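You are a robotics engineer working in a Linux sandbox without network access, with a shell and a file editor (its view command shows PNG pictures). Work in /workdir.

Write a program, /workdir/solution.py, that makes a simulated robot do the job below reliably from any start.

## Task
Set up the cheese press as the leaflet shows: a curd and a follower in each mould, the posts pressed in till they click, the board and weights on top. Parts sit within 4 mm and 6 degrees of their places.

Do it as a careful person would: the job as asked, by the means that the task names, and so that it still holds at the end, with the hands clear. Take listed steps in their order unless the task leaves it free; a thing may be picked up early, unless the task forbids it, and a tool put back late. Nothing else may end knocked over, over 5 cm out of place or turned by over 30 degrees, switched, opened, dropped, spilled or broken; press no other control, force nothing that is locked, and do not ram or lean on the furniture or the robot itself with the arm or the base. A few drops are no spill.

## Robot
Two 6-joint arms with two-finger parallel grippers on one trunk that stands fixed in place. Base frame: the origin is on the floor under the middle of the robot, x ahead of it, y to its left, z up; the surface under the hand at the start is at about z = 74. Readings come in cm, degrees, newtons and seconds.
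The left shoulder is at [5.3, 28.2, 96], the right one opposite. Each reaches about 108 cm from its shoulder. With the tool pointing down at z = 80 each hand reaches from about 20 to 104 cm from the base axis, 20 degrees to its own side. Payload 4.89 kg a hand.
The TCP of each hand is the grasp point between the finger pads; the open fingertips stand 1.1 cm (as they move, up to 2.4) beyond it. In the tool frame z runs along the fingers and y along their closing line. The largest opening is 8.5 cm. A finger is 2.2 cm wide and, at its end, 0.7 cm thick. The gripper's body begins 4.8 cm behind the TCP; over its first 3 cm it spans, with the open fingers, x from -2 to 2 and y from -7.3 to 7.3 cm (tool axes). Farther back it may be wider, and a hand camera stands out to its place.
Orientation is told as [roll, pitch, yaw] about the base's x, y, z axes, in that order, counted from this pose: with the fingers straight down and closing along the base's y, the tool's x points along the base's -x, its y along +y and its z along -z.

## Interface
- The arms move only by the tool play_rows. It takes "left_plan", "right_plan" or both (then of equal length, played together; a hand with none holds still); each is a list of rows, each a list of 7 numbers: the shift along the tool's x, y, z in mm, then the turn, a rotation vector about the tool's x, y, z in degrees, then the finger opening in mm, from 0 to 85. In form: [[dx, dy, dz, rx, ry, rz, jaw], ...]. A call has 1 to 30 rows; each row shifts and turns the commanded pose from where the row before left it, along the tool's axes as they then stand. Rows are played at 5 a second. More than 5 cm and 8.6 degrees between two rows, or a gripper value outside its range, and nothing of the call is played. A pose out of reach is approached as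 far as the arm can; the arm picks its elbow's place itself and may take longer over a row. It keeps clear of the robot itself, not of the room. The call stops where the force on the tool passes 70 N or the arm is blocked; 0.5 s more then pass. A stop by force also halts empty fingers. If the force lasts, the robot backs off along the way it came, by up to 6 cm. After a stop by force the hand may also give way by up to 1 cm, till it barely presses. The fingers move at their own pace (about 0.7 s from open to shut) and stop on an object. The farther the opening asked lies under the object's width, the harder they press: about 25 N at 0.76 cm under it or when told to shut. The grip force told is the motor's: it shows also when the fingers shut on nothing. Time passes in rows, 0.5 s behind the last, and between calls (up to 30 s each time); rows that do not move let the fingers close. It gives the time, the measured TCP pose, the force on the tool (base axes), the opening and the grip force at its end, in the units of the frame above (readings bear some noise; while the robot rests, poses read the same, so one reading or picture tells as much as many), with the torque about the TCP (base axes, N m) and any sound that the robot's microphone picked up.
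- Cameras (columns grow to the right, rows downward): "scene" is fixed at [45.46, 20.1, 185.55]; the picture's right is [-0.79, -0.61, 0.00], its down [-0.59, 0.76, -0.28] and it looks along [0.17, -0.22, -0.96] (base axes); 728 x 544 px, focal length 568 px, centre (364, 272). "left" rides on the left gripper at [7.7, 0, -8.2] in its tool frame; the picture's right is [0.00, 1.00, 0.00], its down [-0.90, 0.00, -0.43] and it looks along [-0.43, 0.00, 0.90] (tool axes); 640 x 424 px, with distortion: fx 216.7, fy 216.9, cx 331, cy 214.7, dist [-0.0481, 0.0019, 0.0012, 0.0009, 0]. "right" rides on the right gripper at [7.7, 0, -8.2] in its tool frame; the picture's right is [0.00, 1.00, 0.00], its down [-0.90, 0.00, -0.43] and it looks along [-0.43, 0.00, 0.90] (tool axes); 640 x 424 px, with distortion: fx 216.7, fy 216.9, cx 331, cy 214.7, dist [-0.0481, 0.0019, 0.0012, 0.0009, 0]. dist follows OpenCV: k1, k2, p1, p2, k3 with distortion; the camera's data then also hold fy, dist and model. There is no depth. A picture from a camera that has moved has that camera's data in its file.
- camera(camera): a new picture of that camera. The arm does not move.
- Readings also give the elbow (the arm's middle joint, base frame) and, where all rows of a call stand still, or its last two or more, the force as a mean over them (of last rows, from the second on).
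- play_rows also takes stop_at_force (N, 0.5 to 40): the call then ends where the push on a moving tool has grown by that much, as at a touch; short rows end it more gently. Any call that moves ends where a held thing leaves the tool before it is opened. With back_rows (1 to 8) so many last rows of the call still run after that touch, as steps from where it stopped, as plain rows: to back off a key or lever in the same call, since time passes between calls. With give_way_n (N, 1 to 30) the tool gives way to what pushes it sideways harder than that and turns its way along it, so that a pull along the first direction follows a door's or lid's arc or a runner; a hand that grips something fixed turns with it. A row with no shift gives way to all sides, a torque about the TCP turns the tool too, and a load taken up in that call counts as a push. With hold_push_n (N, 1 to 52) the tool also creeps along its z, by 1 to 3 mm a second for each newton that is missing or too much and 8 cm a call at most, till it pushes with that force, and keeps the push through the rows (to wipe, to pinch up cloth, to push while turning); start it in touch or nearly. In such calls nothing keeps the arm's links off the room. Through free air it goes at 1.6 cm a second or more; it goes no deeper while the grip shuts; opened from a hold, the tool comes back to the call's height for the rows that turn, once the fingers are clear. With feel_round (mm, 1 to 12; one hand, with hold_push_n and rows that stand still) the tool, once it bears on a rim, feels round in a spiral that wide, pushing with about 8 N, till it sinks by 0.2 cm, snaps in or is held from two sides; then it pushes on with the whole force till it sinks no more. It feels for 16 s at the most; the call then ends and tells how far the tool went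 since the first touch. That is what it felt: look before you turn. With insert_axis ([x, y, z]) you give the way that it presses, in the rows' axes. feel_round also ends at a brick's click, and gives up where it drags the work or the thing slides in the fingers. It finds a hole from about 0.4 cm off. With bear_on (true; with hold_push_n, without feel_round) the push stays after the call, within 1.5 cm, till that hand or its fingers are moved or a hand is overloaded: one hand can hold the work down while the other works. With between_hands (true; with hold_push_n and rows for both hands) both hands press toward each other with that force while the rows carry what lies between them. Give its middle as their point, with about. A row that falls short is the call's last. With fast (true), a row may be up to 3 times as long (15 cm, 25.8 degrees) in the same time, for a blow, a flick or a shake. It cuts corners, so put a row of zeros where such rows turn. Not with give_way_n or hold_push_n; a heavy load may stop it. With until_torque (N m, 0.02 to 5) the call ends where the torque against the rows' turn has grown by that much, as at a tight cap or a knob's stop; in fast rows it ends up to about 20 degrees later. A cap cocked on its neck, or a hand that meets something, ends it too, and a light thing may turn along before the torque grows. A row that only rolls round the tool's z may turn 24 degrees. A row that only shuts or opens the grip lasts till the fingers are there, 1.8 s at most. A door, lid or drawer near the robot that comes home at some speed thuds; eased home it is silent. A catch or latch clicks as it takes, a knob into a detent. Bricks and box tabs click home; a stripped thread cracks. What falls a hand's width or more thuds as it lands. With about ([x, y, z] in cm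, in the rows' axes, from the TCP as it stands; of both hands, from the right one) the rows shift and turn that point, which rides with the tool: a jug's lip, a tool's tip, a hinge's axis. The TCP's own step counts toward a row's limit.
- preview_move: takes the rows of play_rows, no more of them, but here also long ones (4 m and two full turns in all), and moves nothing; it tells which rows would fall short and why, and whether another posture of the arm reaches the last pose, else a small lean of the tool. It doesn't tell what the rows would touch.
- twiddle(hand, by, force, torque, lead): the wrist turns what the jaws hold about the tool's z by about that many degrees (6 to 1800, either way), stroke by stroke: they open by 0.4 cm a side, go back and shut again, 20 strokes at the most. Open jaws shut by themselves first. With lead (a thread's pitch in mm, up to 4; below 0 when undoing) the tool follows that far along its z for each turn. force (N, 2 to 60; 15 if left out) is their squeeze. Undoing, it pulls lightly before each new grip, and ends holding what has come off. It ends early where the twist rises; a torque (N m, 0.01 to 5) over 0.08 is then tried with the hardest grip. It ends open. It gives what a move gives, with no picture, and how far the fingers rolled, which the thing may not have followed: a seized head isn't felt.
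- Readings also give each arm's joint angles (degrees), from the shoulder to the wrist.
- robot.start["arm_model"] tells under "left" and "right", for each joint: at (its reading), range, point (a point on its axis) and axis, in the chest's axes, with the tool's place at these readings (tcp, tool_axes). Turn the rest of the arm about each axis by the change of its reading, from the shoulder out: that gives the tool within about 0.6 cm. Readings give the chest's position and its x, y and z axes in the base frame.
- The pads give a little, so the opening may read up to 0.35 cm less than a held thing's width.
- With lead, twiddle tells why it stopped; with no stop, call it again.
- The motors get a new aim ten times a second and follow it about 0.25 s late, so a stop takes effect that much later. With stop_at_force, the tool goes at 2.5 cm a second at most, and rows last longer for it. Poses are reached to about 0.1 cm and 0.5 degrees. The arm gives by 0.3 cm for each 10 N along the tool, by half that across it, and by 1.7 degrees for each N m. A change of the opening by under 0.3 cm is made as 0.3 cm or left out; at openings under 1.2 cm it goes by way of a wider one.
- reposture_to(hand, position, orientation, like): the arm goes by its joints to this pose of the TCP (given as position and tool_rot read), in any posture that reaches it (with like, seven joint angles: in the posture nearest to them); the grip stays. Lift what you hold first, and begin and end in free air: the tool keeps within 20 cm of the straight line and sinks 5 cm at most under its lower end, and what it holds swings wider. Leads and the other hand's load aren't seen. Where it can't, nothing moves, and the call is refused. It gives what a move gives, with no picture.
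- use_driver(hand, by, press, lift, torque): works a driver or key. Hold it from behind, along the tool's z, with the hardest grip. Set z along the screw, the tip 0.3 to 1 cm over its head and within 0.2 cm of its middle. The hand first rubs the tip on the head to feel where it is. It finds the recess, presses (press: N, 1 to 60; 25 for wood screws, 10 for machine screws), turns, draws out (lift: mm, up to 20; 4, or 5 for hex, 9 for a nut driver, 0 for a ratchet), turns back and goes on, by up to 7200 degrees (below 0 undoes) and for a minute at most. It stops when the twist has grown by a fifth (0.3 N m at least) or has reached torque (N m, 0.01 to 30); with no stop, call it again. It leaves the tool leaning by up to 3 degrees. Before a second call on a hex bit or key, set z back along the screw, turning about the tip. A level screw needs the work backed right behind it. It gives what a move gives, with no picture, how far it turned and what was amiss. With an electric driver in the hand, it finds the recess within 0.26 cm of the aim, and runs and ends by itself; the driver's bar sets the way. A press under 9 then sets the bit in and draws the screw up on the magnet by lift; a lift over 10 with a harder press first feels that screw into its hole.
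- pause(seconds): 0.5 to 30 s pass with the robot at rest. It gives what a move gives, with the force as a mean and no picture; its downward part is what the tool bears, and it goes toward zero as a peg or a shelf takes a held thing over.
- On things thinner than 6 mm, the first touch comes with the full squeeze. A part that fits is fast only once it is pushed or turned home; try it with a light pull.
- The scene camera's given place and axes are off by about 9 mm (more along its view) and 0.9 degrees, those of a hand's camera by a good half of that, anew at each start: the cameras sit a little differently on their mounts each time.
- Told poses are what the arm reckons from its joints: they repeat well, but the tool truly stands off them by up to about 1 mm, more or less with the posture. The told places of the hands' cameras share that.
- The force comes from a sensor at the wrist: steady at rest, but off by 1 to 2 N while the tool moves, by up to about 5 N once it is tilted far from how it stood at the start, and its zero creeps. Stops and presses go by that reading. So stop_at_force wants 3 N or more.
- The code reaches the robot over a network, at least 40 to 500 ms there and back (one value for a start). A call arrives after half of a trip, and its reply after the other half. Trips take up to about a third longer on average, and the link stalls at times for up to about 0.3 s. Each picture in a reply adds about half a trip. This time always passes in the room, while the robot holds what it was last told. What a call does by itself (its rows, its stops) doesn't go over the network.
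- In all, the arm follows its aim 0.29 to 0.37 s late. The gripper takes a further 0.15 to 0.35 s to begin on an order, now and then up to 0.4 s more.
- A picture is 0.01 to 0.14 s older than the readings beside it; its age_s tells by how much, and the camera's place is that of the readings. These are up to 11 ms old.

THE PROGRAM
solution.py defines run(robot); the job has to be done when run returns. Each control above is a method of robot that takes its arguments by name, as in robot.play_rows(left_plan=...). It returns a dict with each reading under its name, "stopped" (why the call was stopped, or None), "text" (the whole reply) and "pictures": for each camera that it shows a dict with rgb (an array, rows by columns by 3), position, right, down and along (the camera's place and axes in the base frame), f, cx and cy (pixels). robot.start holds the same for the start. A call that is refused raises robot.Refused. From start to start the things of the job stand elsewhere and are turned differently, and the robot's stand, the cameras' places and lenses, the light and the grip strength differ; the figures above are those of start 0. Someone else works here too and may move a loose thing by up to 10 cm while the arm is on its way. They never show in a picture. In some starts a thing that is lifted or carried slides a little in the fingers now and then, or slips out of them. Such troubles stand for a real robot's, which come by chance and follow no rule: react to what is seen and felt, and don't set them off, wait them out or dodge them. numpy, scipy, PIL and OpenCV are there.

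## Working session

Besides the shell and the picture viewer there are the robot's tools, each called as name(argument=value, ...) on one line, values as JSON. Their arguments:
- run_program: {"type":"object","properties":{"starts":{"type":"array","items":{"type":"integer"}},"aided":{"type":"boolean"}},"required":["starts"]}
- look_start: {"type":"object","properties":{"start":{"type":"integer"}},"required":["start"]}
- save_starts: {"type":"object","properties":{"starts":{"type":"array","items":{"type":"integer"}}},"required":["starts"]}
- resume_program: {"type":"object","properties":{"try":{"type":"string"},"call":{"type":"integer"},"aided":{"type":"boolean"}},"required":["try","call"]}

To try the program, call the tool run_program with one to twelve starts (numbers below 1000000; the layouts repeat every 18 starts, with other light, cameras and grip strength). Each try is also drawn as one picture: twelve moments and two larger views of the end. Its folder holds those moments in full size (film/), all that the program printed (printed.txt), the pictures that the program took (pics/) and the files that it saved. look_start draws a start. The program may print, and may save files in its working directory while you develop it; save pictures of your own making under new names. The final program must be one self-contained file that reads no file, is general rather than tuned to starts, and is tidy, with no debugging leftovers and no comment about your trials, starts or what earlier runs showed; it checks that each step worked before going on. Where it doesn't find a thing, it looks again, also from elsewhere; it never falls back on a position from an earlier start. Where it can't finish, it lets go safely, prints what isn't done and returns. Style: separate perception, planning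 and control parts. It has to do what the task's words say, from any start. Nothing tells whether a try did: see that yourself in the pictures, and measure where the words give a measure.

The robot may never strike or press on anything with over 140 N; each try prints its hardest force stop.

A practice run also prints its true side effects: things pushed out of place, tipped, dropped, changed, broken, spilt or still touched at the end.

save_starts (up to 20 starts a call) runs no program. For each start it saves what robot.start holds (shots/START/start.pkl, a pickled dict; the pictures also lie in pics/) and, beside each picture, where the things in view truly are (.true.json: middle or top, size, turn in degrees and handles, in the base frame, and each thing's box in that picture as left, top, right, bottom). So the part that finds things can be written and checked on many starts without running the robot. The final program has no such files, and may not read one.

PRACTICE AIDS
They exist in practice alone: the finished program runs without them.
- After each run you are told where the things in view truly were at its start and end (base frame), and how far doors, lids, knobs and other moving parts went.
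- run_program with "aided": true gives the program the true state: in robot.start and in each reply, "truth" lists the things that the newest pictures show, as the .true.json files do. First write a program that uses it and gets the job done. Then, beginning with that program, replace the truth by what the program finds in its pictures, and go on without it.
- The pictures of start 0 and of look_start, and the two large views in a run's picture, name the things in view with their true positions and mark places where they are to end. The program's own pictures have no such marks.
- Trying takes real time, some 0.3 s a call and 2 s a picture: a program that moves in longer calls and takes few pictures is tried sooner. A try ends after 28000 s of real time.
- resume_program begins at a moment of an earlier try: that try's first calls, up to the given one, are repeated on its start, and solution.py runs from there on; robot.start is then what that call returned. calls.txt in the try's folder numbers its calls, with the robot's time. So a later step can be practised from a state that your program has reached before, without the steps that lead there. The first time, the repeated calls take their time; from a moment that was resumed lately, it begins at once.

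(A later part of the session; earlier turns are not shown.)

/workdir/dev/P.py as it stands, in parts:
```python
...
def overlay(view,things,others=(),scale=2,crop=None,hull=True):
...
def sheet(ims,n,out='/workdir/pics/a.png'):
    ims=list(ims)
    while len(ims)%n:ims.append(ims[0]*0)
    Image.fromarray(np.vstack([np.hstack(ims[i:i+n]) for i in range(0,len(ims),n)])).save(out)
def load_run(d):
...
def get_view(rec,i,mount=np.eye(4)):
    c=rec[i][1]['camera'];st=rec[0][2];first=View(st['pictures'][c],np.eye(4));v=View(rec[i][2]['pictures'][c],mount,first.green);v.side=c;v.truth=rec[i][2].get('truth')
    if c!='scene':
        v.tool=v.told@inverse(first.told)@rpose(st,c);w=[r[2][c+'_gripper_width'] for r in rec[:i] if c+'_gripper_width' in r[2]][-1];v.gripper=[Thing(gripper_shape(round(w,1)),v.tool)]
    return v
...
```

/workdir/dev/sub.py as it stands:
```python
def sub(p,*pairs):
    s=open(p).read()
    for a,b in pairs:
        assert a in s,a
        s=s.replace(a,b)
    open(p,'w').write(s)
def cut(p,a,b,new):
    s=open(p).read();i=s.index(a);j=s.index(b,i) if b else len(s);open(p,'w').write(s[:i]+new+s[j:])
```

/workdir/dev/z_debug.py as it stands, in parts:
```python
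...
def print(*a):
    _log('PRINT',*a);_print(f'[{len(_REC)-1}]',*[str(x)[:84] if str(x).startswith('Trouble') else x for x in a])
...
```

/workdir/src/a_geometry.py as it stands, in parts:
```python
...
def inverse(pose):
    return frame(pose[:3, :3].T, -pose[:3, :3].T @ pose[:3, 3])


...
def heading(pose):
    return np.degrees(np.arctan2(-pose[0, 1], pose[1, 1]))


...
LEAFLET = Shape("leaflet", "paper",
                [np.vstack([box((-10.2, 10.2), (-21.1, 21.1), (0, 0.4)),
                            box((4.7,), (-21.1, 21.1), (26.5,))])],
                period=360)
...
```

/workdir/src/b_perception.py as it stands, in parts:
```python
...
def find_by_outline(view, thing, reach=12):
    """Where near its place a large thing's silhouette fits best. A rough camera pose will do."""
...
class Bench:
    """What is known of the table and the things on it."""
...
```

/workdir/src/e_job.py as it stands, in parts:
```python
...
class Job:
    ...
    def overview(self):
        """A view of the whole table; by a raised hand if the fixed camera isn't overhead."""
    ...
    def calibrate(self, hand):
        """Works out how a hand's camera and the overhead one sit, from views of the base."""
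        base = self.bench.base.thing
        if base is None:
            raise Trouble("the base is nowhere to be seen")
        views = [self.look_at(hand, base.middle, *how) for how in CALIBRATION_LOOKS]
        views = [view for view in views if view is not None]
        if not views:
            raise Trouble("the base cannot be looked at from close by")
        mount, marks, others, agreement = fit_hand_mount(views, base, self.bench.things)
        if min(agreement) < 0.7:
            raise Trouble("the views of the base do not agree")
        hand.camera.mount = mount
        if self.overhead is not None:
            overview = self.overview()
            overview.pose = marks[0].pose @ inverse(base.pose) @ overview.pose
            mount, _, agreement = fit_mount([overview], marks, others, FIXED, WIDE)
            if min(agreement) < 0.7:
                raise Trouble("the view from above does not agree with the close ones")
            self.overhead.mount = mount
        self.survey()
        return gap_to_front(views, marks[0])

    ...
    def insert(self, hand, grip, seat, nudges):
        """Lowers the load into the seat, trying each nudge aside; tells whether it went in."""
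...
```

```bash
cd /workdir && cat dev/P.py; cat dev/z_debug.py
```

```text
import sys,glob,pickle,time,json
sys.path[:0]=['.']
exec(''.join(open(f).read() for f in sorted(glob.glob('/workdir/src/[a-y]_*.py'))))
from PIL import Image
np.set_printoptions(precision=2,suppress=True,linewidth=200)
SH={'cheese press base':BASE,'drip pan':PAN,'cheese mould':MOULD,'curd round':CURD,'follower':FOLLOWER,'pressing board':BOARD,'iron weight':WEIGHT,'press post':POST}
def tthing(t):
    sh=SH[t['name']];T=shift(*t['centre'])@turn(z=t['yaw'])@shift(z=-t['size'][2]/2)
    return Thing(sh,T@shift(0,2.3,0) if sh is PAN else T)
def overlay(view,things,others=(),scale=2,crop=None,hull=True):
    im=cv2.resize(np.clip(view.rgb,0,255).astype('u1'),None,fx=scale,fy=scale,interpolation=cv2.INTER_CUBIC)
    P=lambda p:tuple(int(round(x)) for x in np.clip((p+.5)*scale-.5,-9999,9999))
    for t in things:
        pts,n,w,top=model_edges(view,t.shape,t.pose);W=apply(t.pose,pts);w=w*view.sees(W,without(t,others));px=view.project(W)
        off,st=find_edges(view,t.shape,px,n,top,2)
        for p,a,o,s in zip(px,w,off,st):
            if a>0: cv2.circle(im,P(p),1 if scale>2 else 0,(0,255,0) if s>.3 and abs(o)<1 else (255,0,0),-1)
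    for g in view.gripper if hull else []:
        for s in g.shape.solids:
            s=np.vstack([s[i]*(1-f)+s[j]*f for i in range(0,len(s),max(1,len(s)//20)) for j in range(0,i,max(1,len(s)//20)) for f in np.linspace(0,1,9)])
            px=view.project(apply(g.pose,s));px=px[view.holds(px,-80)]
            if len(px)>2:cv2.polylines(im,[cv2.convexHull((px*scale).astype('i4'))],True,(255,0,255))
    if crop is not None:
        c=P(np.array(crop[:2]));r=int(crop[2]*scale);im=cv2.warpAffine(im,np.float32([[1,0,r-c[0]],[0,1,r-c[1]]]),(2*r,2*r))
    return im
def sheet(ims,n,out='/workdir/pics/a.png'):
    ims=list(ims)
    while len(ims)%n:ims.append(ims[0]*0)
    Image.fromarray(np.vstack([np.hstack(ims[i:i+n]) for i in range(0,len(ims),n)])).save(out)
def load_run(d):
    d=d if '/' in d else glob.glob(f'/workdir/runs/{d}')[0]
    rec=pickle.load(open(d+'/rec.pkl','rb'));files=sorted(glob.glob(d+'/pics/*.png'),key=lambda f:int(f.split('/')[-1].split('_')[0]))
    class Pic(dict):
        def __missing__(s,k): return np.array(Image.open(s['file']).convert('RGB'))
    js=[(f,json.load(open(f[:-3]+'json'))) for f in files]
    for name,k,rep in rec:
        for c,p in list(rep['pictures'].items()):
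            m=[i for i,(f,j) in enumerate(js) if f.endswith(c+'.png') and np.allclose(j['position'],p['position'],atol=.011)]
            if m: rep['pictures'][c]=Pic(p,file=js.pop(m[0])[0])
    return rec
def rpose(rep,side): return frame(Rotation.from_euler('xyz',rep[side+'_tool_rot'],degrees=True).as_matrix(),rep[side+'_position'])@TOOL_DOWN
def get_view(rec,i,mount=np.eye(4)):
    c=rec[i][1]['camera'];st=rec[0][2];first=View(st['pictures'][c],np.eye(4));v=View(rec[i][2]['pictures'][c],mount,first.green);v.side=c;v.truth=rec[i][2].get('truth')
    if c!='scene':
        v.tool=v.told@inverse(first.told)@rpose(st,c);w=[r[2][c+'_gripper_width'] for r in rec[:i] if c+'_gripper_width' in r[2]][-1];v.gripper=[Thing(gripper_shape(round(w,1)),v.tool)]
    return v
import re
def mounts(run):
    L=[l for l in open(f'/workdir/runs/{run}/log.txt') if 'fit_mount <' in l];rec=pickle.load(open(f'/workdir/runs/{run}/rec.pkl','rb'));M={'scene':np.eye(4)}
    for l in L:
        g=re.findall(r'\[([^\]]*)\]',l);side=rec[int(g[0])][1]['camera'] if len(g[3].split())>1 else 'scene'
        M[side]=small_move([*map(float,g[1].split()),*map(float,g[2].split())])
    return M
def rectify(v,pose,z,half,res):
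    xs,ys=np.arange(-half[0],half[0],res),np.arange(half[1],-half[1],-res)
    im=sample(v.rgb,v.project(apply(pose,np.stack(np.meshgrid(xs,ys,[z]),-1)[:,:,0]))).astype('u1')
    return im,lambda x,y:(int(round((x+half[0])/res)),int(round((half[1]-y)/res)))
def stray_case(run,a,b,name,where=None):
    rec=load_run(run);M=mounts(run);cams=[i for i,r in enumerate(rec) if r[0]=='camera' and a<=i<=b]
    views=[get_view(rec,i,M[rec[i][1]['camera']]) for i in cams];tt=[]
    for w in views:
        for t in w.truth:
            if t['name'] in SH and not any(t['name']==u['name'] and norm(np.subtract(t['centre'],u['centre']))<1 for u in tt):tt.append(t)
    first=[i for i,r in enumerate(rec) if r[0]=='camera'][0]
    bench=Bench(get_view(rec,first,M['scene']));fix=[t for t in bench.things if t.shape in(RACK,LEAFLET)]
    t=max([t for t in tt if name in t['name']],key=lambda t:t['tilt'] if where is None else -norm(np.subtract(t['centre'][:2],where)))
    return views,bench.table,fix+[tthing(u) for u in tt if u is not t],t


# ---------------------------------------------------------------- development only
import pickle as _pk, traceback as _tb, sys as _sys, time as _time
np.set_printoptions(precision=2, suppress=True, linewidth=200)
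_SH={'cheese press base':BASE,'drip pan':PAN,'cheese mould':MOULD,'curd round':CURD,'follower':FOLLOWER,'pressing board':BOARD,'iron weight':WEIGHT,'press post':POST}
_DUE=[];_DROPS={};_REC=[];_LOG=[];_TRUTH=[[]]
def _log(*a):
    _LOG.append(f'[{len(_REC)-1}] '+' '.join(str(x) for x in a))
class _Robot:
    def __init__(s,r):
        s.r=r;s.start=r.start;s.Refused=r.Refused;s.keep('start',{},r.start)
    def keep(s,name,k,rep):
        d=dict(rep);d['pictures']={c:{a:b for a,b in p.items() if a!='rgb'} for c,p in rep.get('pictures',{}).items()}
        _REC.append((name,k,d))
        if name=='camera':_TRUTH[0]=rep.get('truth') or []
    def __getattr__(s,name):
        def f(**k):
            fr=[f.name for f in _tb.extract_stack()[-6:]]
            if name=='play_rows' and _DUE and fr[-5:-2]==['put','travel','follow']:
                key=[x for x in k if x.endswith('_plan')][0];rows=k[key];n=int(_DUE.pop()*len(rows));w=_REC[-1][2][key[:-5]+'_gripper_width']
                k={key:(rows[:n]+[r[:6]+[min(85,10*w+12)] for r in (rows+[[0]*7]*3)[n:n+3]])[:30]};rep=s.r.play_rows(**k);s.keep(name,k,rep)
                k={key:[[0]*6+[min(85,10*w+12)]]*3};rep=s.r.play_rows(**k);s.keep(name,k,rep)
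                k={key:[[0]*6+[rows[0][6]]]*3};rep=s.r.play_rows(**k);rep['stopped']=f'TEST DROP row {n}/{len(rows)}'
            else: rep=getattr(s.r,name)(**k)
            s.keep(name,k,rep)
            if name=='play_rows':
                side='left' if 'left_plan' in k else 'right';rows=k[side+'_plan']
                who=[fr.name for fr in _tb.extract_stack()[-6:-2]]
                _log('   ',side[0],'/'.join(who[-3:]),len(rows),'t',rep['t'],rep[side+'_position'],rep[side+'_tool_rot'],'F',rep[side+'_contact_force'],'w',rep[side+'_gripper_width'],rep[side+'_grasp_force'],'STOP '+rep['stopped'][:110] if rep['stopped'] else '',*[l for l in rep['text'].split('\n') if 'heard' in l])
            return rep
        return f
def _err(t,pose=None):
    if t is None: return 'None'
    pose=t.pose if pose is None else pose
    c=apply(pose,t.shape.middle+([0,-2.3,0] if t.shape is PAN else [0,0,.3] if t.shape is BASE else 0))
    s=f'{t.shape.name} m{t.match:.2f} at {c} h{heading(pose):.1f} t{tilt(pose):.1f}'
    T=[x for x in _TRUTH[0] if _SH.get(x['name']) is t.shape]
    if T:
        x=min(T,key=lambda x:norm(c-x['centre']));s+=f" ERR {c-x['centre']} tilt {x['tilt']}"+(f" dyaw {wrap(heading(pose)-x['yaw'],360 if t.shape is not BOARD else 180):.1f}" if t.shape.period else '')
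    return s
def _wrap(name,show):
    old=globals()[name]
    def new(*a,**k):
        r=old(*a,**k);caller=_sys._getframe(1).f_code.co_name
        m=show(caller,r,*a)
        if m:_log(name,'<',caller,m)
        return r
    globals()[name]=new
_wrap('fit',lambda c,r,*a:None if c in('search','fitted','<genexpr>','<listcomp>','locate','is_gone','best_fit','locate_held','find_stray') else _err(r))
_wrap('best_fit',lambda c,r,*a:None if c=='locate' else _err(r))
_wrap('locate',lambda c,r,*a:_err(r))
_wrap('locate_held',lambda c,r,v,l,*a:_err(r,v.tool@r.pose)+f' shift {r.pose[:3,3]-l.pose[:3,3]} rot {rotation_vector(r.pose@inverse(l.pose))}')
_wrap('search',lambda c,r,v,sh,*a:sh.name+': '+' | '.join(_err(t) for t in r[:4] if t.match>.2))
_wrap('fit_mount',lambda c,r,*a:f'{r[0][:3,3]} {rotation_vector(r[0])} agree {np.array(r[2])} '+' | '.join(_err(t) for t in r[1][:2]))
_wrap('plan_transfer',lambda c,r,*a:None if c in('<genexpr>','<listcomp>','plan_relay') else r and f'{r.arm.side} cost {r.cost:.1f} lean {180-tilt(r.pick):.0f} {180-tilt(r.place):.0f} yaw {r.arm.yaw(r.pick):.0f} {r.arm.yaw(r.place):.0f} grip {r.grip.width}')
_wrap('looks_empty',lambda c,r,*a:str(r))
_put=Job.put
def put(self,plan,seat):
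    q=_DROPS.get(seat.shape.name)
    if q and seat.support is not None:
        f=q.pop(0)
        if f is not None:_DUE.append(f)
    return _put(self,plan,seat)
Job.put=put
_wrap('find_stray',lambda c,r,*a:_err(r))
_wrap('right_way_round',lambda c,r,*a:_err(r))
_wrap('plan_shove',lambda c,r,*a:'None' if r is None else f'{r[0].side} {r[1][:3,3]} {r[2]}')
_wrap('plan_relay',lambda c,r,*a:'None' if r is None else f'{r[:3,3]} t{tilt(r):.0f}')
def _schedule(start):
    g=np.random.default_rng(int(abs(start['left_position'][0]*1e4+start['left_position'][1]*100))+_SALT)
    names=list(_ALWAYS)+list(g.choice(_POOL,_EXTRA,replace=False)) if _EXTRA else _ALWAYS
    for n in names:
        c=[v for k,v in STOCK.items() if k.name==n][0];_DROPS[str(n)]=_DROPS.get(n,[])+[None]*int(g.integers(c if list(names).count(n)==1 else 2))+[round(float(g.uniform(.1,.85)),2)]
    if _DROPS:_print(_DROPS)
_run=run;_print=print
def print(*a):
    _log('PRINT',*a);_print(f'[{len(_REC)-1}]',*[str(x)[:84] if str(x).startswith('Trouble') else x for x in a])
def run(robot,save=True):
    _schedule(robot.start);r=_Robot(robot);t0=_time.process_time()
    try:_run(r)
    except Exception:
        print(_tb.format_exc()[-700:])
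        if save:
            for c in('scene','left','right'):r.camera(camera=c)
    _print('calls',len(_REC),'pics',sum(x[0]=='camera' for x in _REC),'cpu',round(_time.process_time()-t0),'snaps',sum('snap' in x[2].get('text','') for x in _REC))
    if save:
        open('log.txt','w').write('\n'.join(_LOG)+'\n');_pk.dump(_REC,open('rec.pkl','wb'))
```

View /workdir/runs/030_start214/pics/004_scene.png

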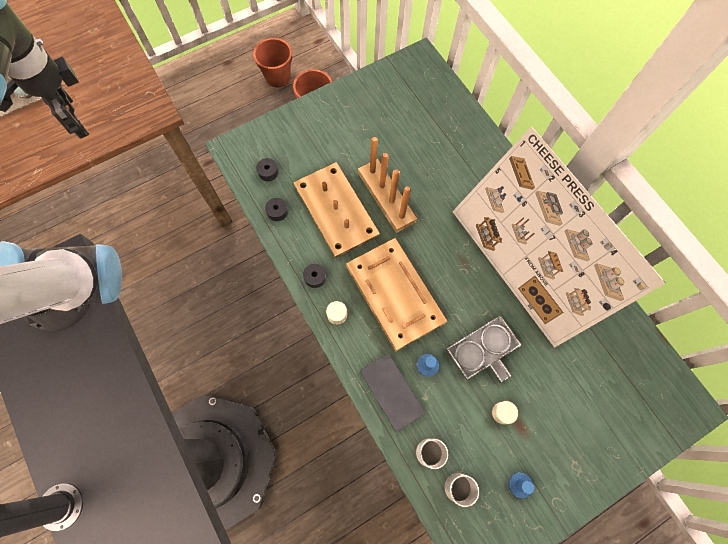

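```bash
cd /workdir && grep -n "search" runs/030_start214/log.txt | head -14 | cut -c1-420
cat > dev/t43.py <<'E'
exec(open('dev/P.py').read())
rec=load_run('030_start214')
i=[i for i,r in enumerate(rec) if r[0]=='camera'][0]
v=get_view(rec,i);print(v.green)
b=Bench(v)
for t in b.things:print(t.shape.name,t.middle,round(heading(t.pose)),round(t.match,2))
im=overlay(v,[t for t in b.things if t.shape is not LEAFLET],b.things,scale=4,crop=(380,250,130))
cue=cv2.resize(v.cue('wood'),None,fx=4,fy=4)[4*120:4*380,4*250:4*510]
sheet([im,np.dstack([cue*255]*3).astype('u1')],2)
E
python dev/t43.py
```

```text
3:[3] search < add_standing base: base m0.49 at [71.96  4.06 75.8 ] h88.8 t0.0 ERR [-3.04 -0.34 -0.  ] tilt 0 dyaw -179.2 | base m0.28 at [71.15 30.85 75.8 ] h84.9 t0.0 ERR [-3.85 26.45 -0.  ] tilt 0 dyaw 176.9
4:[3] search < add_standing board: board m0.73 at [70.99 30.72 76.4 ] h88.4 t0.0 ERR [-3.01 -1.18 -0.  ] tilt 0 dyaw 0.4 | board m0.41 at [72.92  4.61 76.4 ] h88.8 t0.0 ERR [ -1.08 -27.29   0.  ] tilt 0 dyaw 0.8
5:[3] search < add_standing rack: rack m0.75 at [83.91 27.39 75.3 ] h89.0 t0.0 | rack m0.51 at [73.94 29.29 75.3 ] h88.2 t0.0 | rack m0.46 at [68.43  2.33 75.3 ] h88.6 t0.0 | rack m0.30 at [76.08  8.4  75.3 ] h88.6 t0.0
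6:[3] search < add_standing drip pan: drip pan m0.90 at [ 82.78 -19.7   75.  ] h0.2 t0.0 ERR [-3.22 -0.   -0.  ] tilt 0 dyaw 0.2 | drip pan m0.45 at [ 61.92 -15.04  75.  ] h90.1 t0.0 ERR [-24.08   4.66  -0.  ] tilt 0 dyaw 90.1
7:[3] search < add_standing curd: curd m0.92 at [ 78.24 -31.74  76.  ] h0.7 t0.0 ERR [-3.06  0.36 -0.  ] tilt 0 | curd m0.92 at [57.58  6.92 76.  ] h0.1 t0.0 ERR [-2.62 -0.38 -0.  ] tilt 0 | curd m0.55 at [ 86.05 -18.21  76.  ] h-0.2 t0.0 ERR [ 4.75 13.89  0.  ] tilt 0 | curd m0.51 at [ 79.28 -16.97  76.  ] h-0.2 t0.0 ERR [-2.02 15.13  0.  ] tilt 0
8:[3] search < add_standing mould: mould m0.70 at [ 61.05 -39.47  77.3 ] h1.4 t0.0 ERR [-2.55  0.33 -0.  ] tilt 0 | mould m0.63 at [ 59.61 -30.35  77.3 ] h0.3 t0.0 ERR [-2.59  0.25 -0.  ] tilt 0 | mould m0.44 at [ 85.85 -16.39  77.3 ] h-0.3 t0.0 ERR [23.65 14.21 -0.  ] tilt 0 | mould m0.41 at [ 78.   -18.53  77.3 ] h-0.9 t0.0 ERR [15.8  12.07  0.  ] tilt 0
9:[3] search < add_standing follower: follower m0.86 at [ 69.51 -14.2   76.9 ] h0.1 t0.0 ERR [-2.89 -0.   -0.  ] tilt 0 | follower m0.79 at [ 72.8  -45.93  76.9 ] h-0.7 t0.0 ERR [-2.8   0.37 -0.  ] tilt 0
10:[3] search < add_standing weight: weight m0.91 at [57.58 17.77 75.35] h0.3 t0.0 ERR [-2.62 -0.63  0.05] tilt 0 | weight m0.89 at [57.84 38.08 75.35] h1.3 t0.0 ERR [-2.76 -1.12  0.05] tilt 0 | weight m0.88 at [61.08 49.35 75.35] h0.4 t0.0 ERR [-2.82 -1.45  0.05] tilt 0
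11:[3] search < add_standing base: base m0.49 at [71.96  4.06 75.8 ] h88.8 t0.0 ERR [-3.04 -0.34 -0.  ] tilt 0 dyaw -179.2
12:[3] search < add_standing mould: mould m0.63 at [ 59.61 -30.35  77.3 ] h0.3 t0.0 ERR [-2.59  0.25 -0.  ] tilt 0
22:[20] search < add_standing base: base m0.49 at [71.96  4.06 75.8 ] h88.8 t0.0 ERR [-3.04 -0.34 -0.  ] tilt 0 dyaw -179.2
23:[20] search < add_standing base: base m0.65 at [75.19  3.02 75.8 ] h88.9 t0.0 ERR [ 0.19 -1.38 -0.  ] tilt 0 dyaw -179.1
24:[20] search < add_standing base: base m0.50 at [75.3   2.43 75.8 ] h88.8 t0.0 ERR [ 0.3  -1.97 -0.  ] tilt 0 dyaw -179.2
25:[20] search < add_standing base: base m0.78 at [75.5   4.16 75.8 ] h88.9 t0.0 ERR [ 0.5  -0.24 -0.  ] tilt 0 dyaw -179.1
[-0.09 -0.2   4.87]
leaflet [107.16  -5.22  87.25] 0 0.0
curd [ 78.24 -31.74  76.  ] 1 0.92
curd [57.58  6.92 76.  ] 0 0.92
weight [57.58 17.77 75.35] 0 0.91
drip pan [ 82.78 -17.4   75.  ] 0 0.9
weight [57.84 38.08 75.35] 1 0.89
weight [61.08 49.35 75.35] 0 0.88
follower [ 69.51 -14.2   76.9 ] 0 0.86
follower [ 72.8  -45.93  76.9 ] -1 0.79
rack [83.91 27.39 75.3 ] 89 0.75
post [83.77 19.89 83.15] 89 0.0
post [83.86 24.89 83.15] 89 0.0
post [83.95 29.89 83.15] 89 0.0
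post [84.05 34.89 83.15] 89 0.0
board [70.99 30.72 76.4 ] 88 0.73
mould [ 61.05 -39.47  77.3 ] 1 0.7
mould [ 59.61 -30.35  77.3 ] 0 0.63
```

View /workdir/pics/a.png

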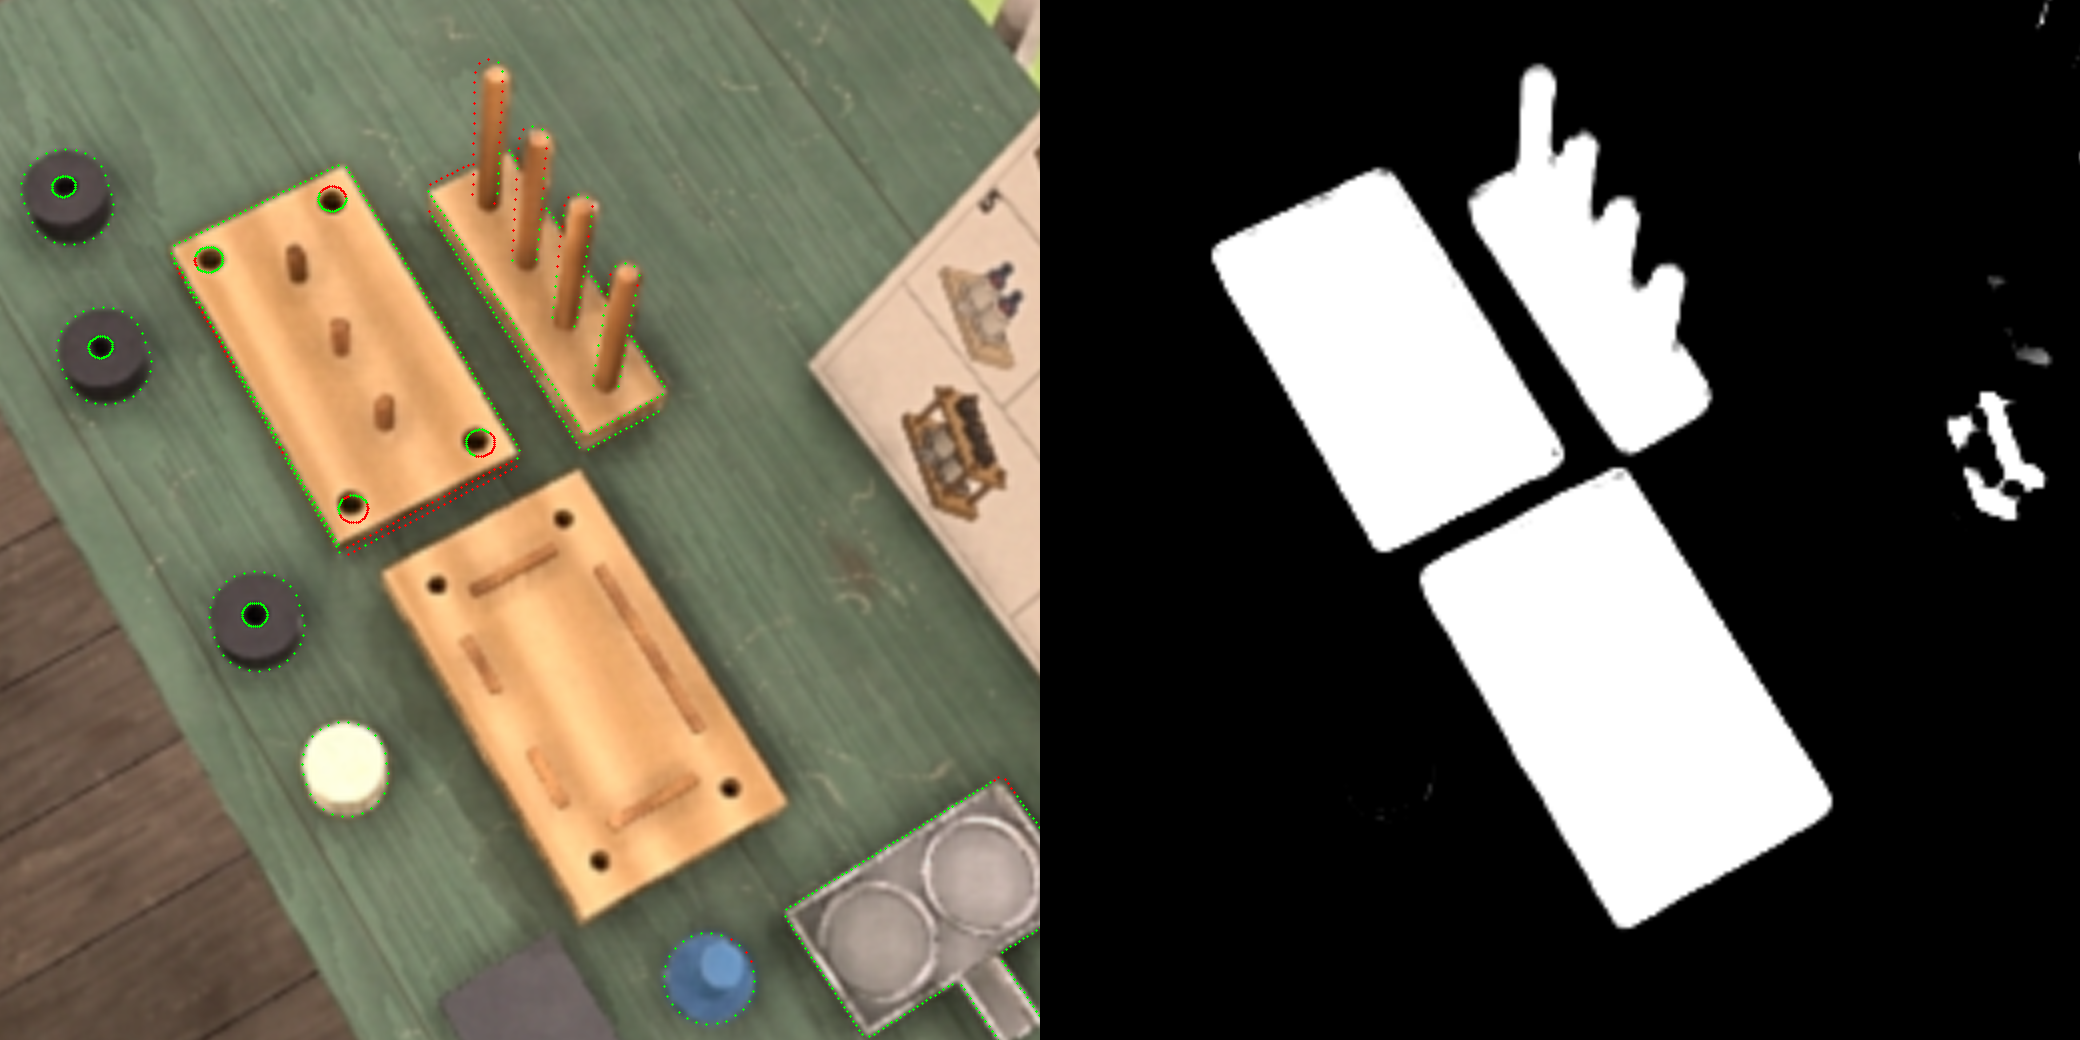

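```bash
cd /workdir && python - <<'E'
import sys;sys.path.insert(0,'dev')
from sub import *
sub('src/e_job.py',("""            overview.pose = marks[0].pose @ inverse(base.pose) @ overview.pose
""","""            seen = find_by_outline(overview, marks[0], reach=6)
            overview.pose = marks[0].pose @ inverse(seen.pose) @ overview.pose
"""))
E
./lq 030_start369 150 260 | cut -c1-200
```

```text
[150] r pick/travel 5 [49.91,-22.6,83.92] [0.1,-0.6,11.1] F [-1.4,0.7,-0.5] w 7.57 0.0 
[151] r pick/feel_down/feel_along 10 [49.85,-22.62,79.05] [0.1,-0.6,11.1] F [-1.6,1.3,0.0] w 7.57 0.0 
[152] observe curd m1.00 at [49.9 -22.58 76.79] t0.8 ERR [0.1 0.02 -0.01] tilt 0
[153] r adjust/move_to 2 [49.94,-22.6,78.96] [0.1,-0.6,11.1] F [-1.1,0.8,0.2] w 7.57 0.1 
[154] r pick/grasp/open_to 2 [49.93,-22.6,78.96] [0.1,-0.6,11.1] F [-1.4,0.7,0.2] w 5.64 0.0 
[155] r pick/grasp/open_to 2 [49.93,-22.6,78.96] [0.1,-0.6,11.1] F [-1.2,0.5,0.3] w 5.36 0.0 
[156] r pick/grasp/open_to 2 [49.93,-22.6,78.96] [0.1,-0.6,11.1] F [-1.2,1.0,0.1] w 5.03 0.0 
[157] r pick/grasp/open_to 2 [49.93,-22.6,78.98] [0.1,-0.6,11.1] F [-1.2,0.8,1.0] w 4.56 1.5 
[158] r pick/grasp/open_to 2 [49.93,-22.59,78.92] [0.1,-0.6,11.1] F [-0.8,0.9,-0.4] w 4.44 1.7 STOP stopped in row 2 (right hand): the held thing left the to
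[159] r pick/grasp/open_to 3 [49.93,-22.59,78.92] [0.1,-0.6,11.1] F [-1.0,0.9,-0.6] w 4.4 0.8 
[160] r rise/move_to 7 [49.98,-22.57,80.88] [0.1,-0.6,11.1] F [-0.2,0.8,-1.8] w 4.4 1.0 
[161] r put/travel 19 [74.06,3.23,90.63] [-0.2,0.4,23.4] F [-1.1,-0.2,-1.0] w 4.4 0.8 
[162] held curd m0.86 at [74.02 3.17 88.54] t0.3 ERR [0.12 -0.03 0.04] tilt 1 shift [0.02 -0.02 0.] rot [-0. -0.01 0.]
[163] r adjust/move_to 2 [74.11,3.34,90.6] [-0.2,0.4,23.4] F [-1.1,0.2,-0.6] w 4.4 1.1 
[164] r line_up/feel_down/feel_along 4 [74.12,3.34,88.66] [-0.2,0.4,23.3] F [-1.4,1.4,-0.3] w 4.4 1.8 
[165] held curd m0.84 at [74.05 3.29 86.54] t0.2 ERR [0.05 -0.01 0.04] tilt 1 shift [0.01 -0.01 0.] rot [-0.03 -0.03 0.]
[166] r adjust/move_to 2 [74.12,3.34,88.67] [-0.2,0.4,23.4] F [-1.4,1.7,-0.5] w 4.4 0.8 
[167] r insert/feel_down/feel_along 8 [74.05,3.32,86.36] [-0.2,0.4,23.4] F [-0.9,0.3,-0.9] w 4.4 1.8 
[168] r put/put/open_to 2 [74.05,3.31,86.38] [-0.2,0.4,23.4] F [-1.3,0.5,-0.1] w 5.8 0.0 
[169] r check/travel 4 [74.06,3.33,88.9] [-0.2,0.4,23.4] F [-1.3,1.1,-0.8] w 5.8 0.0 
[170] looks_empty < inspect False
[170] choose right cost 0.2 lean 0 0 yaw 15 24 grip 4.9
[171] r pick/travel/open_to 2 [74.06,3.33,88.89] [-0.2,0.4,23.3] F [-1.4,1.2,-0.8] w 7.48 0.1 
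[172] r pick/travel 15 [47.47,-38.01,83.69] [0.4,-0.1,15.6] F [-1.4,1.8,-0.7] w 7.48 0.0 
[173] observe curd m1.00 at [47.52 -38.12 76.] t0.0 ERR [0.02 -0.02 -0.] tilt 0
[173] pick right cost 0.2 lean 0 0 yaw 15 24 grip 4.9
[174] r pick/travel 3 [47.53,-38.18,83.91] [-0.1,-0.1,14.6] F [-0.8,1.4,-0.9] w 7.48 0.0 
[175] r pick/feel_down/feel_along 12 [47.58,-38.19,78.27] [-0.1,-0.1,14.6] F [-1.3,0.7,-0.7] w 7.48 0.0 
[176] observe curd m1.00 at [47.55 -38.12 76.] t0.0 ERR [0.05 -0.02 -0.] tilt 0
[177] r adjust/move_to 2 [47.57,-38.18,78.26] [-0.1,-0.1,14.6] F [-1.2,0.6,-0.5] w 7.48 0.2 
[178] r pick/grasp/open_to 2 [47.56,-38.18,78.26] [-0.1,-0.1,14.6] F [-1.2,0.5,-0.7] w 5.59 0.3 
[179] r pick/grasp/open_to 2 [47.56,-38.18,78.26] [-0.1,-0.1,14.6] F [-1.1,0.7,-0.6] w 5.29 0.0 
[180] r pick/grasp/open_to 2 [47.57,-38.18,78.26] [-0.1,-0.1,14.6] F [-1.1,0.6,-0.7] w 5.0 0.1 
[181] r pick/grasp/open_to 2 [47.56,-38.18,78.28] [-0.1,-0.1,14.6] F [-1.3,0.7,0.0] w 4.73 0.9 
[182] r pick/grasp/open_to 2 [47.54,-38.18,78.2] [0.0,0.0,14.6] F [-1.2,0.4,0.0] w 4.44 0.1 STOP stopped in row 2 (right hand): the held thing left the tool;
[183] r pick/grasp/open_to 3 [47.54,-38.17,78.2] [0.0,0.0,14.6] F [-1.1,0.8,-0.8] w 4.44 0.6 
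[184] r fill/pick/open_to 2 [47.54,-38.18,78.2] [0.0,0.0,14.6] F [-0.8,0.7,-0.4] w 7.57 0.1 
[184] PRINT Trouble: the curd could not be taken.
[185] r rise/move_to 6 [47.51,-38.15,83.18] [0.0,0.0,14.6] F [-0.8,1.1,-1.3] w 7.57 0.1 
[187] l overview/travel/open_to 2 [32.13,62.96,106.01] [-0.1,0.2,-0.2] F [0.5,0.0,-0.7] w 8.48 0.1 
[188] l overview/travel 20 [56.09,0.07,133.9] [0.2,-6.5,0.3] F [0.3,-0.3,-0.2] w 8.48 0.0 
[208] choose right cost 0.6 lean 0 0 yaw -46 9 grip 4.9
[210] r pick/travel/open_to 2 [32.14,-63.11,105.85] [0.4,-0.1,0.0] F [-0.9,1.2,-0.9] w 7.51 0.1 
[211] r pick/travel 12 [47.29,-38.15,83.72] [-0.4,-0.1,-45.4] F [-1.3,0.4,-0.3] w 7.51 0.1 
[212] observe curd m0.96 at [47.57 -38.28 75.73] t4.8 ERR [0.07 -0.08 -0.27] tilt 0
[212] pick right cost 0.6 lean 5 0 yaw -52 9 grip 4.9
[213] r pick/travel 6 [47.41,-38.16,84.07] [-1.0,-4.6,-52.1] F [-1.1,0.2,-0.9] w 7.51 0.0 
[214] r pick/feel_down/feel_along 13 [47.41,-38.12,77.91] [-1.0,-4.6,-52.1] F [-1.3,0.8,0.1] w 7.51 0.1 
[215] observe curd m0.79 at [47.61 -38.39 75.73] t4.8 ERR [0.11 -0.19 -0.27] tilt 0
[216] r adjust/move_to 2 [47.45,-38.22,77.92] [-1.0,-4.6,-52.1] F [-1.4,1.0,0.1] w 7.51 0.1 
[217] r pick/grasp/open_to 2 [47.45,-38.22,77.92] [-1.0,-4.6,-52.1] F [-1.3,0.9,-0.2] w 5.64 0.1 
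[218] r pick/grasp/open_to 2 [47.45,-38.22,77.92] [-1.0,-4.6,-52.1] F [-1.4,0.9,-0.2] w 5.32 0.1 
[219] r pick/grasp/open_to 2 [47.45,-38.22,77.92] [-1.0,-4.6,-52.1] F [-1.8,0.9,-0.4] w 5.03 0.0 
[220] r pick/grasp/open_to 2 [47.43,-38.21,77.88] [-1.0,-4.6,-52.1] F [-0.7,0.7,-0.5] w 4.67 0.0 STOP stopped in row 2 (right hand): the held thing left the 
[221] r pick/grasp/open_to 3 [47.43,-38.21,77.88] [-1.0,-4.6,-52.1] F [-1.7,0.5,-0.5] w 4.73 0.3 
[222] r pick/grasp/open_to 2 [47.43,-38.21,77.91] [-0.9,-4.6,-52.1] F [-1.3,0.9,0.4] w 4.4 3.2 
[223] r rise/move_to 7 [47.4,-38.23,79.86] [-1.0,-4.6,-52.1] F [-1.4,-0.3,-1.6] w 4.4 1.8 
[224] r put/travel 22 [71.25,-4.05,90.71] [0.0,0.0,8.7] F [-0.8,0.6,-1.4] w 4.4 2.9 
[225] held curd m0.88 at [71.31 -4.03 88.51] t0.5 ERR [0.21 0.07 -0.29] tilt 5 shift [0.01 -0.06 0.] rot [0.2 0.02 -0.]
[226] r adjust/move_to 2 [71.29,-3.94,90.75] [0.5,0.1,8.7] F [-1.4,-0.2,-2.0] w 4.4 2.6 
[227] r line_up/feel_down/feel_along 5 [71.32,-3.96,88.68] [0.5,0.1,8.7] F [-1.4,0.7,-1.3] w 4.4 2.4 
[228] held curd m0.95 at [71.37 -3.9 86.5] t0.3 ERR [0.17 0.1 -0.3] tilt 5 shift [-0. -0.02 0.] rot [0.26 0.01 -0.]
[229] r adjust/move_to 2 [71.24,-3.96,88.69] [0.5,0.1,8.7] F [-1.7,0.4,-1.6] w 4.4 2.6 
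[230] r insert/feel_down/feel_along 8 [71.26,-3.97,86.36] [0.5,0.1,8.7] F [-0.9,0.6,-0.9] w 4.4 2.3 
[231] r put/put/open_to 2 [71.27,-3.97,86.38] [0.5,0.1,8.7] F [-1.6,0.7,0.0] w 5.88 0.0 
[232] r check/travel 4 [71.27,-3.95,88.89] [0.5,0.1,8.7] F [-1.5,0.4,-1.7] w 5.88 0.1 
[233] looks_empty < inspect False
[233] choose right cost 0.1 lean 0 0 yaw 14 24 grip 2.6
[233] choose right cost 0.2 lean 0 0 yaw 1 24 grip 2.6
[234] r pick/travel 2 [71.27,-3.95,88.88] [0.5,0.1,8.7] F [-1.4,0.6,-1.4] w 5.88 0.1 
[235] r pick/travel/open_to 2 [71.27,-3.95,88.88] [0.5,0.1,8.7] F [-1.7,0.2,-1.4] w 5.56 0.0 
[236] r pick/travel 8 [60.43,-19.86,84.63] [0.5,-0.3,14.2] F [-0.8,0.7,0.1] w 5.56 0.1 
[237] observe follower m0.82 at [60.54 -19.8 76.9] t0.0 ERR [0.04 0. 0.] tilt 0
[237] pick right cost 0.1 lean 0 0 yaw 11 24 grip 2.6
[238] r pick/travel 5 [60.55,-19.77,84.72] [-0.1,0.0,11.2] F [-1.4,1.4,-1.3] w 5.56 0.0 
[239] r pick/feel_down/feel_along 12 [60.47,-19.83,79.21] [-0.1,0.1,11.2] F [-1.3,0.2,-0.5] w 5.56 0.0 
[240] observe follower m0.97 at [60.54 -19.8 76.9] t0.0 ERR [0.04 0. 0.] tilt 0
[241] r adjust/move_to 2 [60.56,-19.77,79.23] [-0.1,0.0,11.2] F [-1.0,0.6,-0.8] w 5.56 0.1 
[242] r pick/grasp/open_to 2 [60.56,-19.77,79.24] [-0.1,0.0,11.2] F [-1.5,0.4,-0.5] w 2.57 41.4 
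[243] r rise/move_to 7 [60.54,-19.77,81.2] [-0.1,0.0,11.2] F [-0.9,0.1,-1.6] w 2.57 42.1 
[244] r put/travel 17 [74.02,3.25,91.64] [-0.2,0.2,23.6] F [-0.7,-0.1,-1.7] w 2.57 41.4 
[245] held follower m0.97 at [73.98 3.19 89.31] t0.2 ERR [0.08 -0.01 0.01] tilt 0 shift [0.03 0.01 -0.] rot [0.01 0.12 0.]
[246] r adjust/move_to 2 [74.03,3.24,91.63] [-0.2,0.2,23.6] F [-1.4,0.2,-1.5] w 2.57 41.6 
[247] r line_up/feel_down/feel_along 4 [74.02,3.23,89.77] [-0.2,0.1,23.6] F [-1.0,0.3,-0.9] w 2.57 41.8 
[248] held follower m0.95 at [73.98 3.18 87.45] t0.3 ERR [0.08 -0.02 -0.05] tilt 0 shift [0.01 0. -0.] rot [-0.02 0.11 -0.]
[249] r adjust/move_to 2 [73.97,3.32,89.77] [-0.2,0.2,23.6] F [-1.2,0.2,-1.2] w 2.57 41.7 
[250] r sink_to/feel_down/feel_along 11 [74.05,3.35,86.81] [-0.1,0.1,23.6] F [-1.1,0.3,1.1] w 2.57 41.7 
[251] r put/put/open_to 2 [74.03,3.33,86.67] [-0.1,0.1,23.6] F [-1.2,0.2,-0.9] w 3.84 0.1 
[252] r check/travel 5 [74.07,3.37,92.51] [-0.1,0.1,23.6] F [-1.4,-0.3,-1.6] w 3.84 0.1 
[253] inspect follower m0.90 at [74.01 3.3 84.7] t0.0 ERR [0.11 0. 0.] tilt 0
[253] choose right cost 0.2 lean 0 0 yaw 16 24 grip 2.6
[254] r pick/travel/open_to 2 [74.07,3.37,92.5] [-0.1,0.1,23.6] F [-1.1,-0.1,-1.1] w 5.53 0.1 
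[255] r pick/travel 13 [63.06,-39.46,84.79] [0.1,0.2,16.4] F [-1.3,0.5,-0.6] w 5.53 0.0 
[256] observe follower m0.85 at [63.22 -39.4 76.9] t0.0 ERR [0.12 -0. 0.] tilt 0
[256] pick right cost 0.2 lean 0 0 yaw 16 24 grip 2.6
[257] r pick/travel 2 [63.31,-39.45,84.67] [0.1,0.2,16.4] F [-1.4,0.2,-0.8] w 5.53 0.0 
[258] r pick/feel_down/feel_along 11 [63.34,-39.47,79.17] [0.1,0.2,16.4] F [-1.0,0.5,-0.3] w 5.53 0.1 
[259] observe follower m0.97 at [63.23 -39.4 76.9] t0.0 ERR [0.13 0. 0.] tilt 0
[260] r adjust/move_to 2 [63.19,-39.39,79.21] [0.1,0.2,16.4] F [-1.0,0.5,-0.6] w 5.53 0.0 
```

```bash
cd /workdir && cat src/d_control.py; grep -n "CURD" src/a_geometry.py src/c_planning.py
```

```text
# =============================================================================
# Control
# =============================================================================

class Trouble(Exception):
    """A step did not go as planned."""


def between(start, end, share):
    position = start[:3, 3] + share * (end[:3, 3] - start[:3, 3])
    return frame((start @ turn(*share * rotation_vector(inverse(start) @ end)))[:3, :3], position)


def paced(poses, pace):
    """Poses along a path, one for each row, that start and end gently."""
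    steps = [inverse(a) @ b for a, b in zip(poses, poses[1:])]
    run = np.cumsum([0] + [max(norm(step[:3, 3]) / pace, norm(rotation_vector(step)) / 7.5, 1e-6)
                           for step in steps])
    count = 1 if run[-1] < 0.3 else int(np.ceil(run[-1] + 2))
    speeds = np.minimum(np.minimum(np.arange(count), np.arange(count)[::-1]) + 0.5, 2)
    marks = np.interp(np.cumsum(speeds) / speeds.sum() * run[-1], run, np.arange(len(poses)))
    indices = np.minimum(marks.astype(int), len(steps) - 1)
    return [between(poses[i], poses[i + 1], mark - i) for i, mark in zip(indices, marks)]


class Camera:
    def __init__(self, robot, name):
        self.robot, self.name, self.mount = robot, name, np.eye(4)
        self.first = View(robot.start["pictures"][name], self.mount)

    def look(self):
        picture = self.robot.camera(camera=self.name)["pictures"][self.name]
        return View(picture, self.mount, self.first.green)


class Hand:
    """Moves one arm and keeps its latest readings."""

    def __init__(self, robot, side):
        self.robot, self.side = robot, side
        self.arm = Arm(robot.start, side)
        self.camera = Camera(robot, side)
        self.load = None        # what it holds, with the pose in the tool frame
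        self.clicked = False
        self.opening = self._grasped_width = min(robot.start[f"{side}_gripper_width"], 8.5)
        self._read(robot.start)
        self._camera_to_tool = inverse(self.camera.first.told) @ self.pose

    def _read(self, reply):
        axes = Rotation.from_euler("xyz", reply[f"{self.side}_tool_rot"], degrees=True).as_matrix()
        self.pose = frame(axes, reply[f"{self.side}_position"]) @ TOOL_DOWN
        self.width = reply[f"{self.side}_gripper_width"]
        self.squeeze = reply[f"{self.side}_grasp_force"]
        self.clicked |= any(word in str(reply.get("heard", "")) for word in ("snap", "click"))
        slack = self.squeeze < 0.4 and self.width < self.opening + 0.1
        if slack or self.width < max(self._grasped_width - 0.8, 0.12):
            self.load = None

    @property
    def gripping(self):
        return self.squeeze > 0.6 and self.width > 0.14

    def _play(self, poses, **options):
        """Plays one row for each pose; gives the reason why that was stopped, or None."""
        steps = [inverse(a) @ b for a, b in zip([self.pose] + poses, poses)]
        rows = [[*map(float, 10 * step[:3, 3]), *map(float, rotation_vector(step)),
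                 10.0 * self.opening] for step in steps]
        for first in range(0, len(rows), 30):
            plan = {f"{self.side}_plan": rows[first:first + 30]}
            try:
                reply = self.robot.play_rows(**plan, **options)
            except self.robot.Refused as refusal:
                raise Trouble(f"a move was refused: {refusal}") from refusal
            self._read(reply)
            if reply["stopped"]:
                return reply["stopped"]
        return None

    def follow(self, legs, pace=4.5):
        poses = [pose for leg in legs if not np.allclose(leg[0], leg[-1], atol=0.002)
                 for pose in paced(leg, pace)]
        stopped = self._play(poses + poses[-1:])
        if stopped:
            raise Trouble(f"a move was {stopped}")

    def move_to(self, pose, pace=2.0):
        self.follow([[self.pose, pose]], pace)

    def rise(self, height, pace=2.0):
        self.move_to(shift(z=height) @ self.pose, pace)

    def adjust(self, pose, point):
        """Brings a point of the tool frame to its place at that pose; tells if it was close.

        A slight turn is left out, since the arm turns less exactly than it shifts.
        """
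        error = apply(pose, point) - apply(self.pose, point)
        slight = norm(rotation_vector(inverse(self.pose) @ pose)) < 0.45
        self.move_to(shift(*error) @ self.pose if slight else pose)
        return slight and norm(error[:2]) < 0.2

    def feel_along(self, way, force, step):
        """Shifts the tool slowly; tells whether something stopped it on the way."""
        shares = np.linspace(0, 1, 2 + int(norm(way) / step))[1:]
        stopped = self._play([shift(*s * way) @ self.pose for s in shares], stop_at_force=force)
        if stopped and "force" not in stopped:
            raise Trouble(f"a move was {stopped}")
        return bool(stopped)

    def feel_down(self, height, force, step=0.3):
        return self.feel_along(min(height - self.pose[2, 3], 0.0) * UP, force, step)

    def sink_to(self, height):
        """Lowers the tool till it bears, letting guides lead it; tells if that is at the height."""
        for _ in range(5):
            before = self.pose[2, 3]
            self.feel_down(height - 0.3, 6)
            if self.pose[2, 3] < height + 0.3 or self.pose[2, 3] > before - 0.06:
                break
        return self.pose[2, 3] < height + 0.3

    def rub(self, radius):
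        """Goes once round a small circle while bearing down lightly."""
        ring = [shift(*point) @ self.pose for point in circle(radius, 0, count=16)]
        self._play([self.pose] + ring + ring[:2] + [self.pose],
                   hold_push_n=5, insert_axis=[*map(float, -self.pose[2, :3])])

    def press(self, force):
        """From a touch, pushes straight down with this force by loading the arm's spring."""
        touch, axis = self.pose, self.pose[:3, 2]
        give = -0.015 * force * (UP + axis[2] * axis)
        ramp_up = [shift(*share * give) @ touch for share in np.linspace(0, 1, 9)]
        self._play(ramp_up + ramp_up[-1:] * 2 + ramp_up[::-2])

    def open_to(self, opening):
        self.opening, self.load = float(opening), None
        if self._play([self.pose] * 2):
            self._play([self.pose] * 3)

    def grasp(self, thing, grip):
        """Shuts the fingers on a thing; tells whether they have it."""
        for opening in grip.closing:
            self.open_to(opening)
        if self.gripping and grip.width - 0.8 < self.width < grip.width + 0.35:
            self.load = Thing(thing.shape, inverse(self.pose) @ thing.pose)
            self._grasped_width = self.width
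        return self.load is not None

    def look(self):
        view = self.camera.look()
        view.tool = self.pose = view.told @ self._camera_to_tool
        view.gripper = [Thing(gripper_shape(round(self.width, 1)), view.tool)]
        return view
src/a_geometry.py:183:CURD = Shape("curd", "cream", [lathe((2.18, 0), (2.45, 0.27), (2.45, 3.73), (2.18, 4))])
src/a_geometry.py:202:LYING = {POST: 90, MOULD: 90, CURD: 90, WEIGHT: 90, FOLLOWER: 104.6}    # tilt when on its side
src/a_geometry.py:203:STOCK = {BASE: 1, BOARD: 1, RACK: 1, PAN: 1, CURD: 2, MOULD: 2, FOLLOWER: 2, WEIGHT: 3, POST: 4}
src/c_planning.py:191:    CURD: [Grip((0, 0, 2.1), 4.9, 7.5, 5.8, closing=(5.6, 5.3, 5.0, 4.7, 4.4))],
src/c_planning.py:272:                                          grip.release, leeway=5.0 * (shape is CURD)))
```

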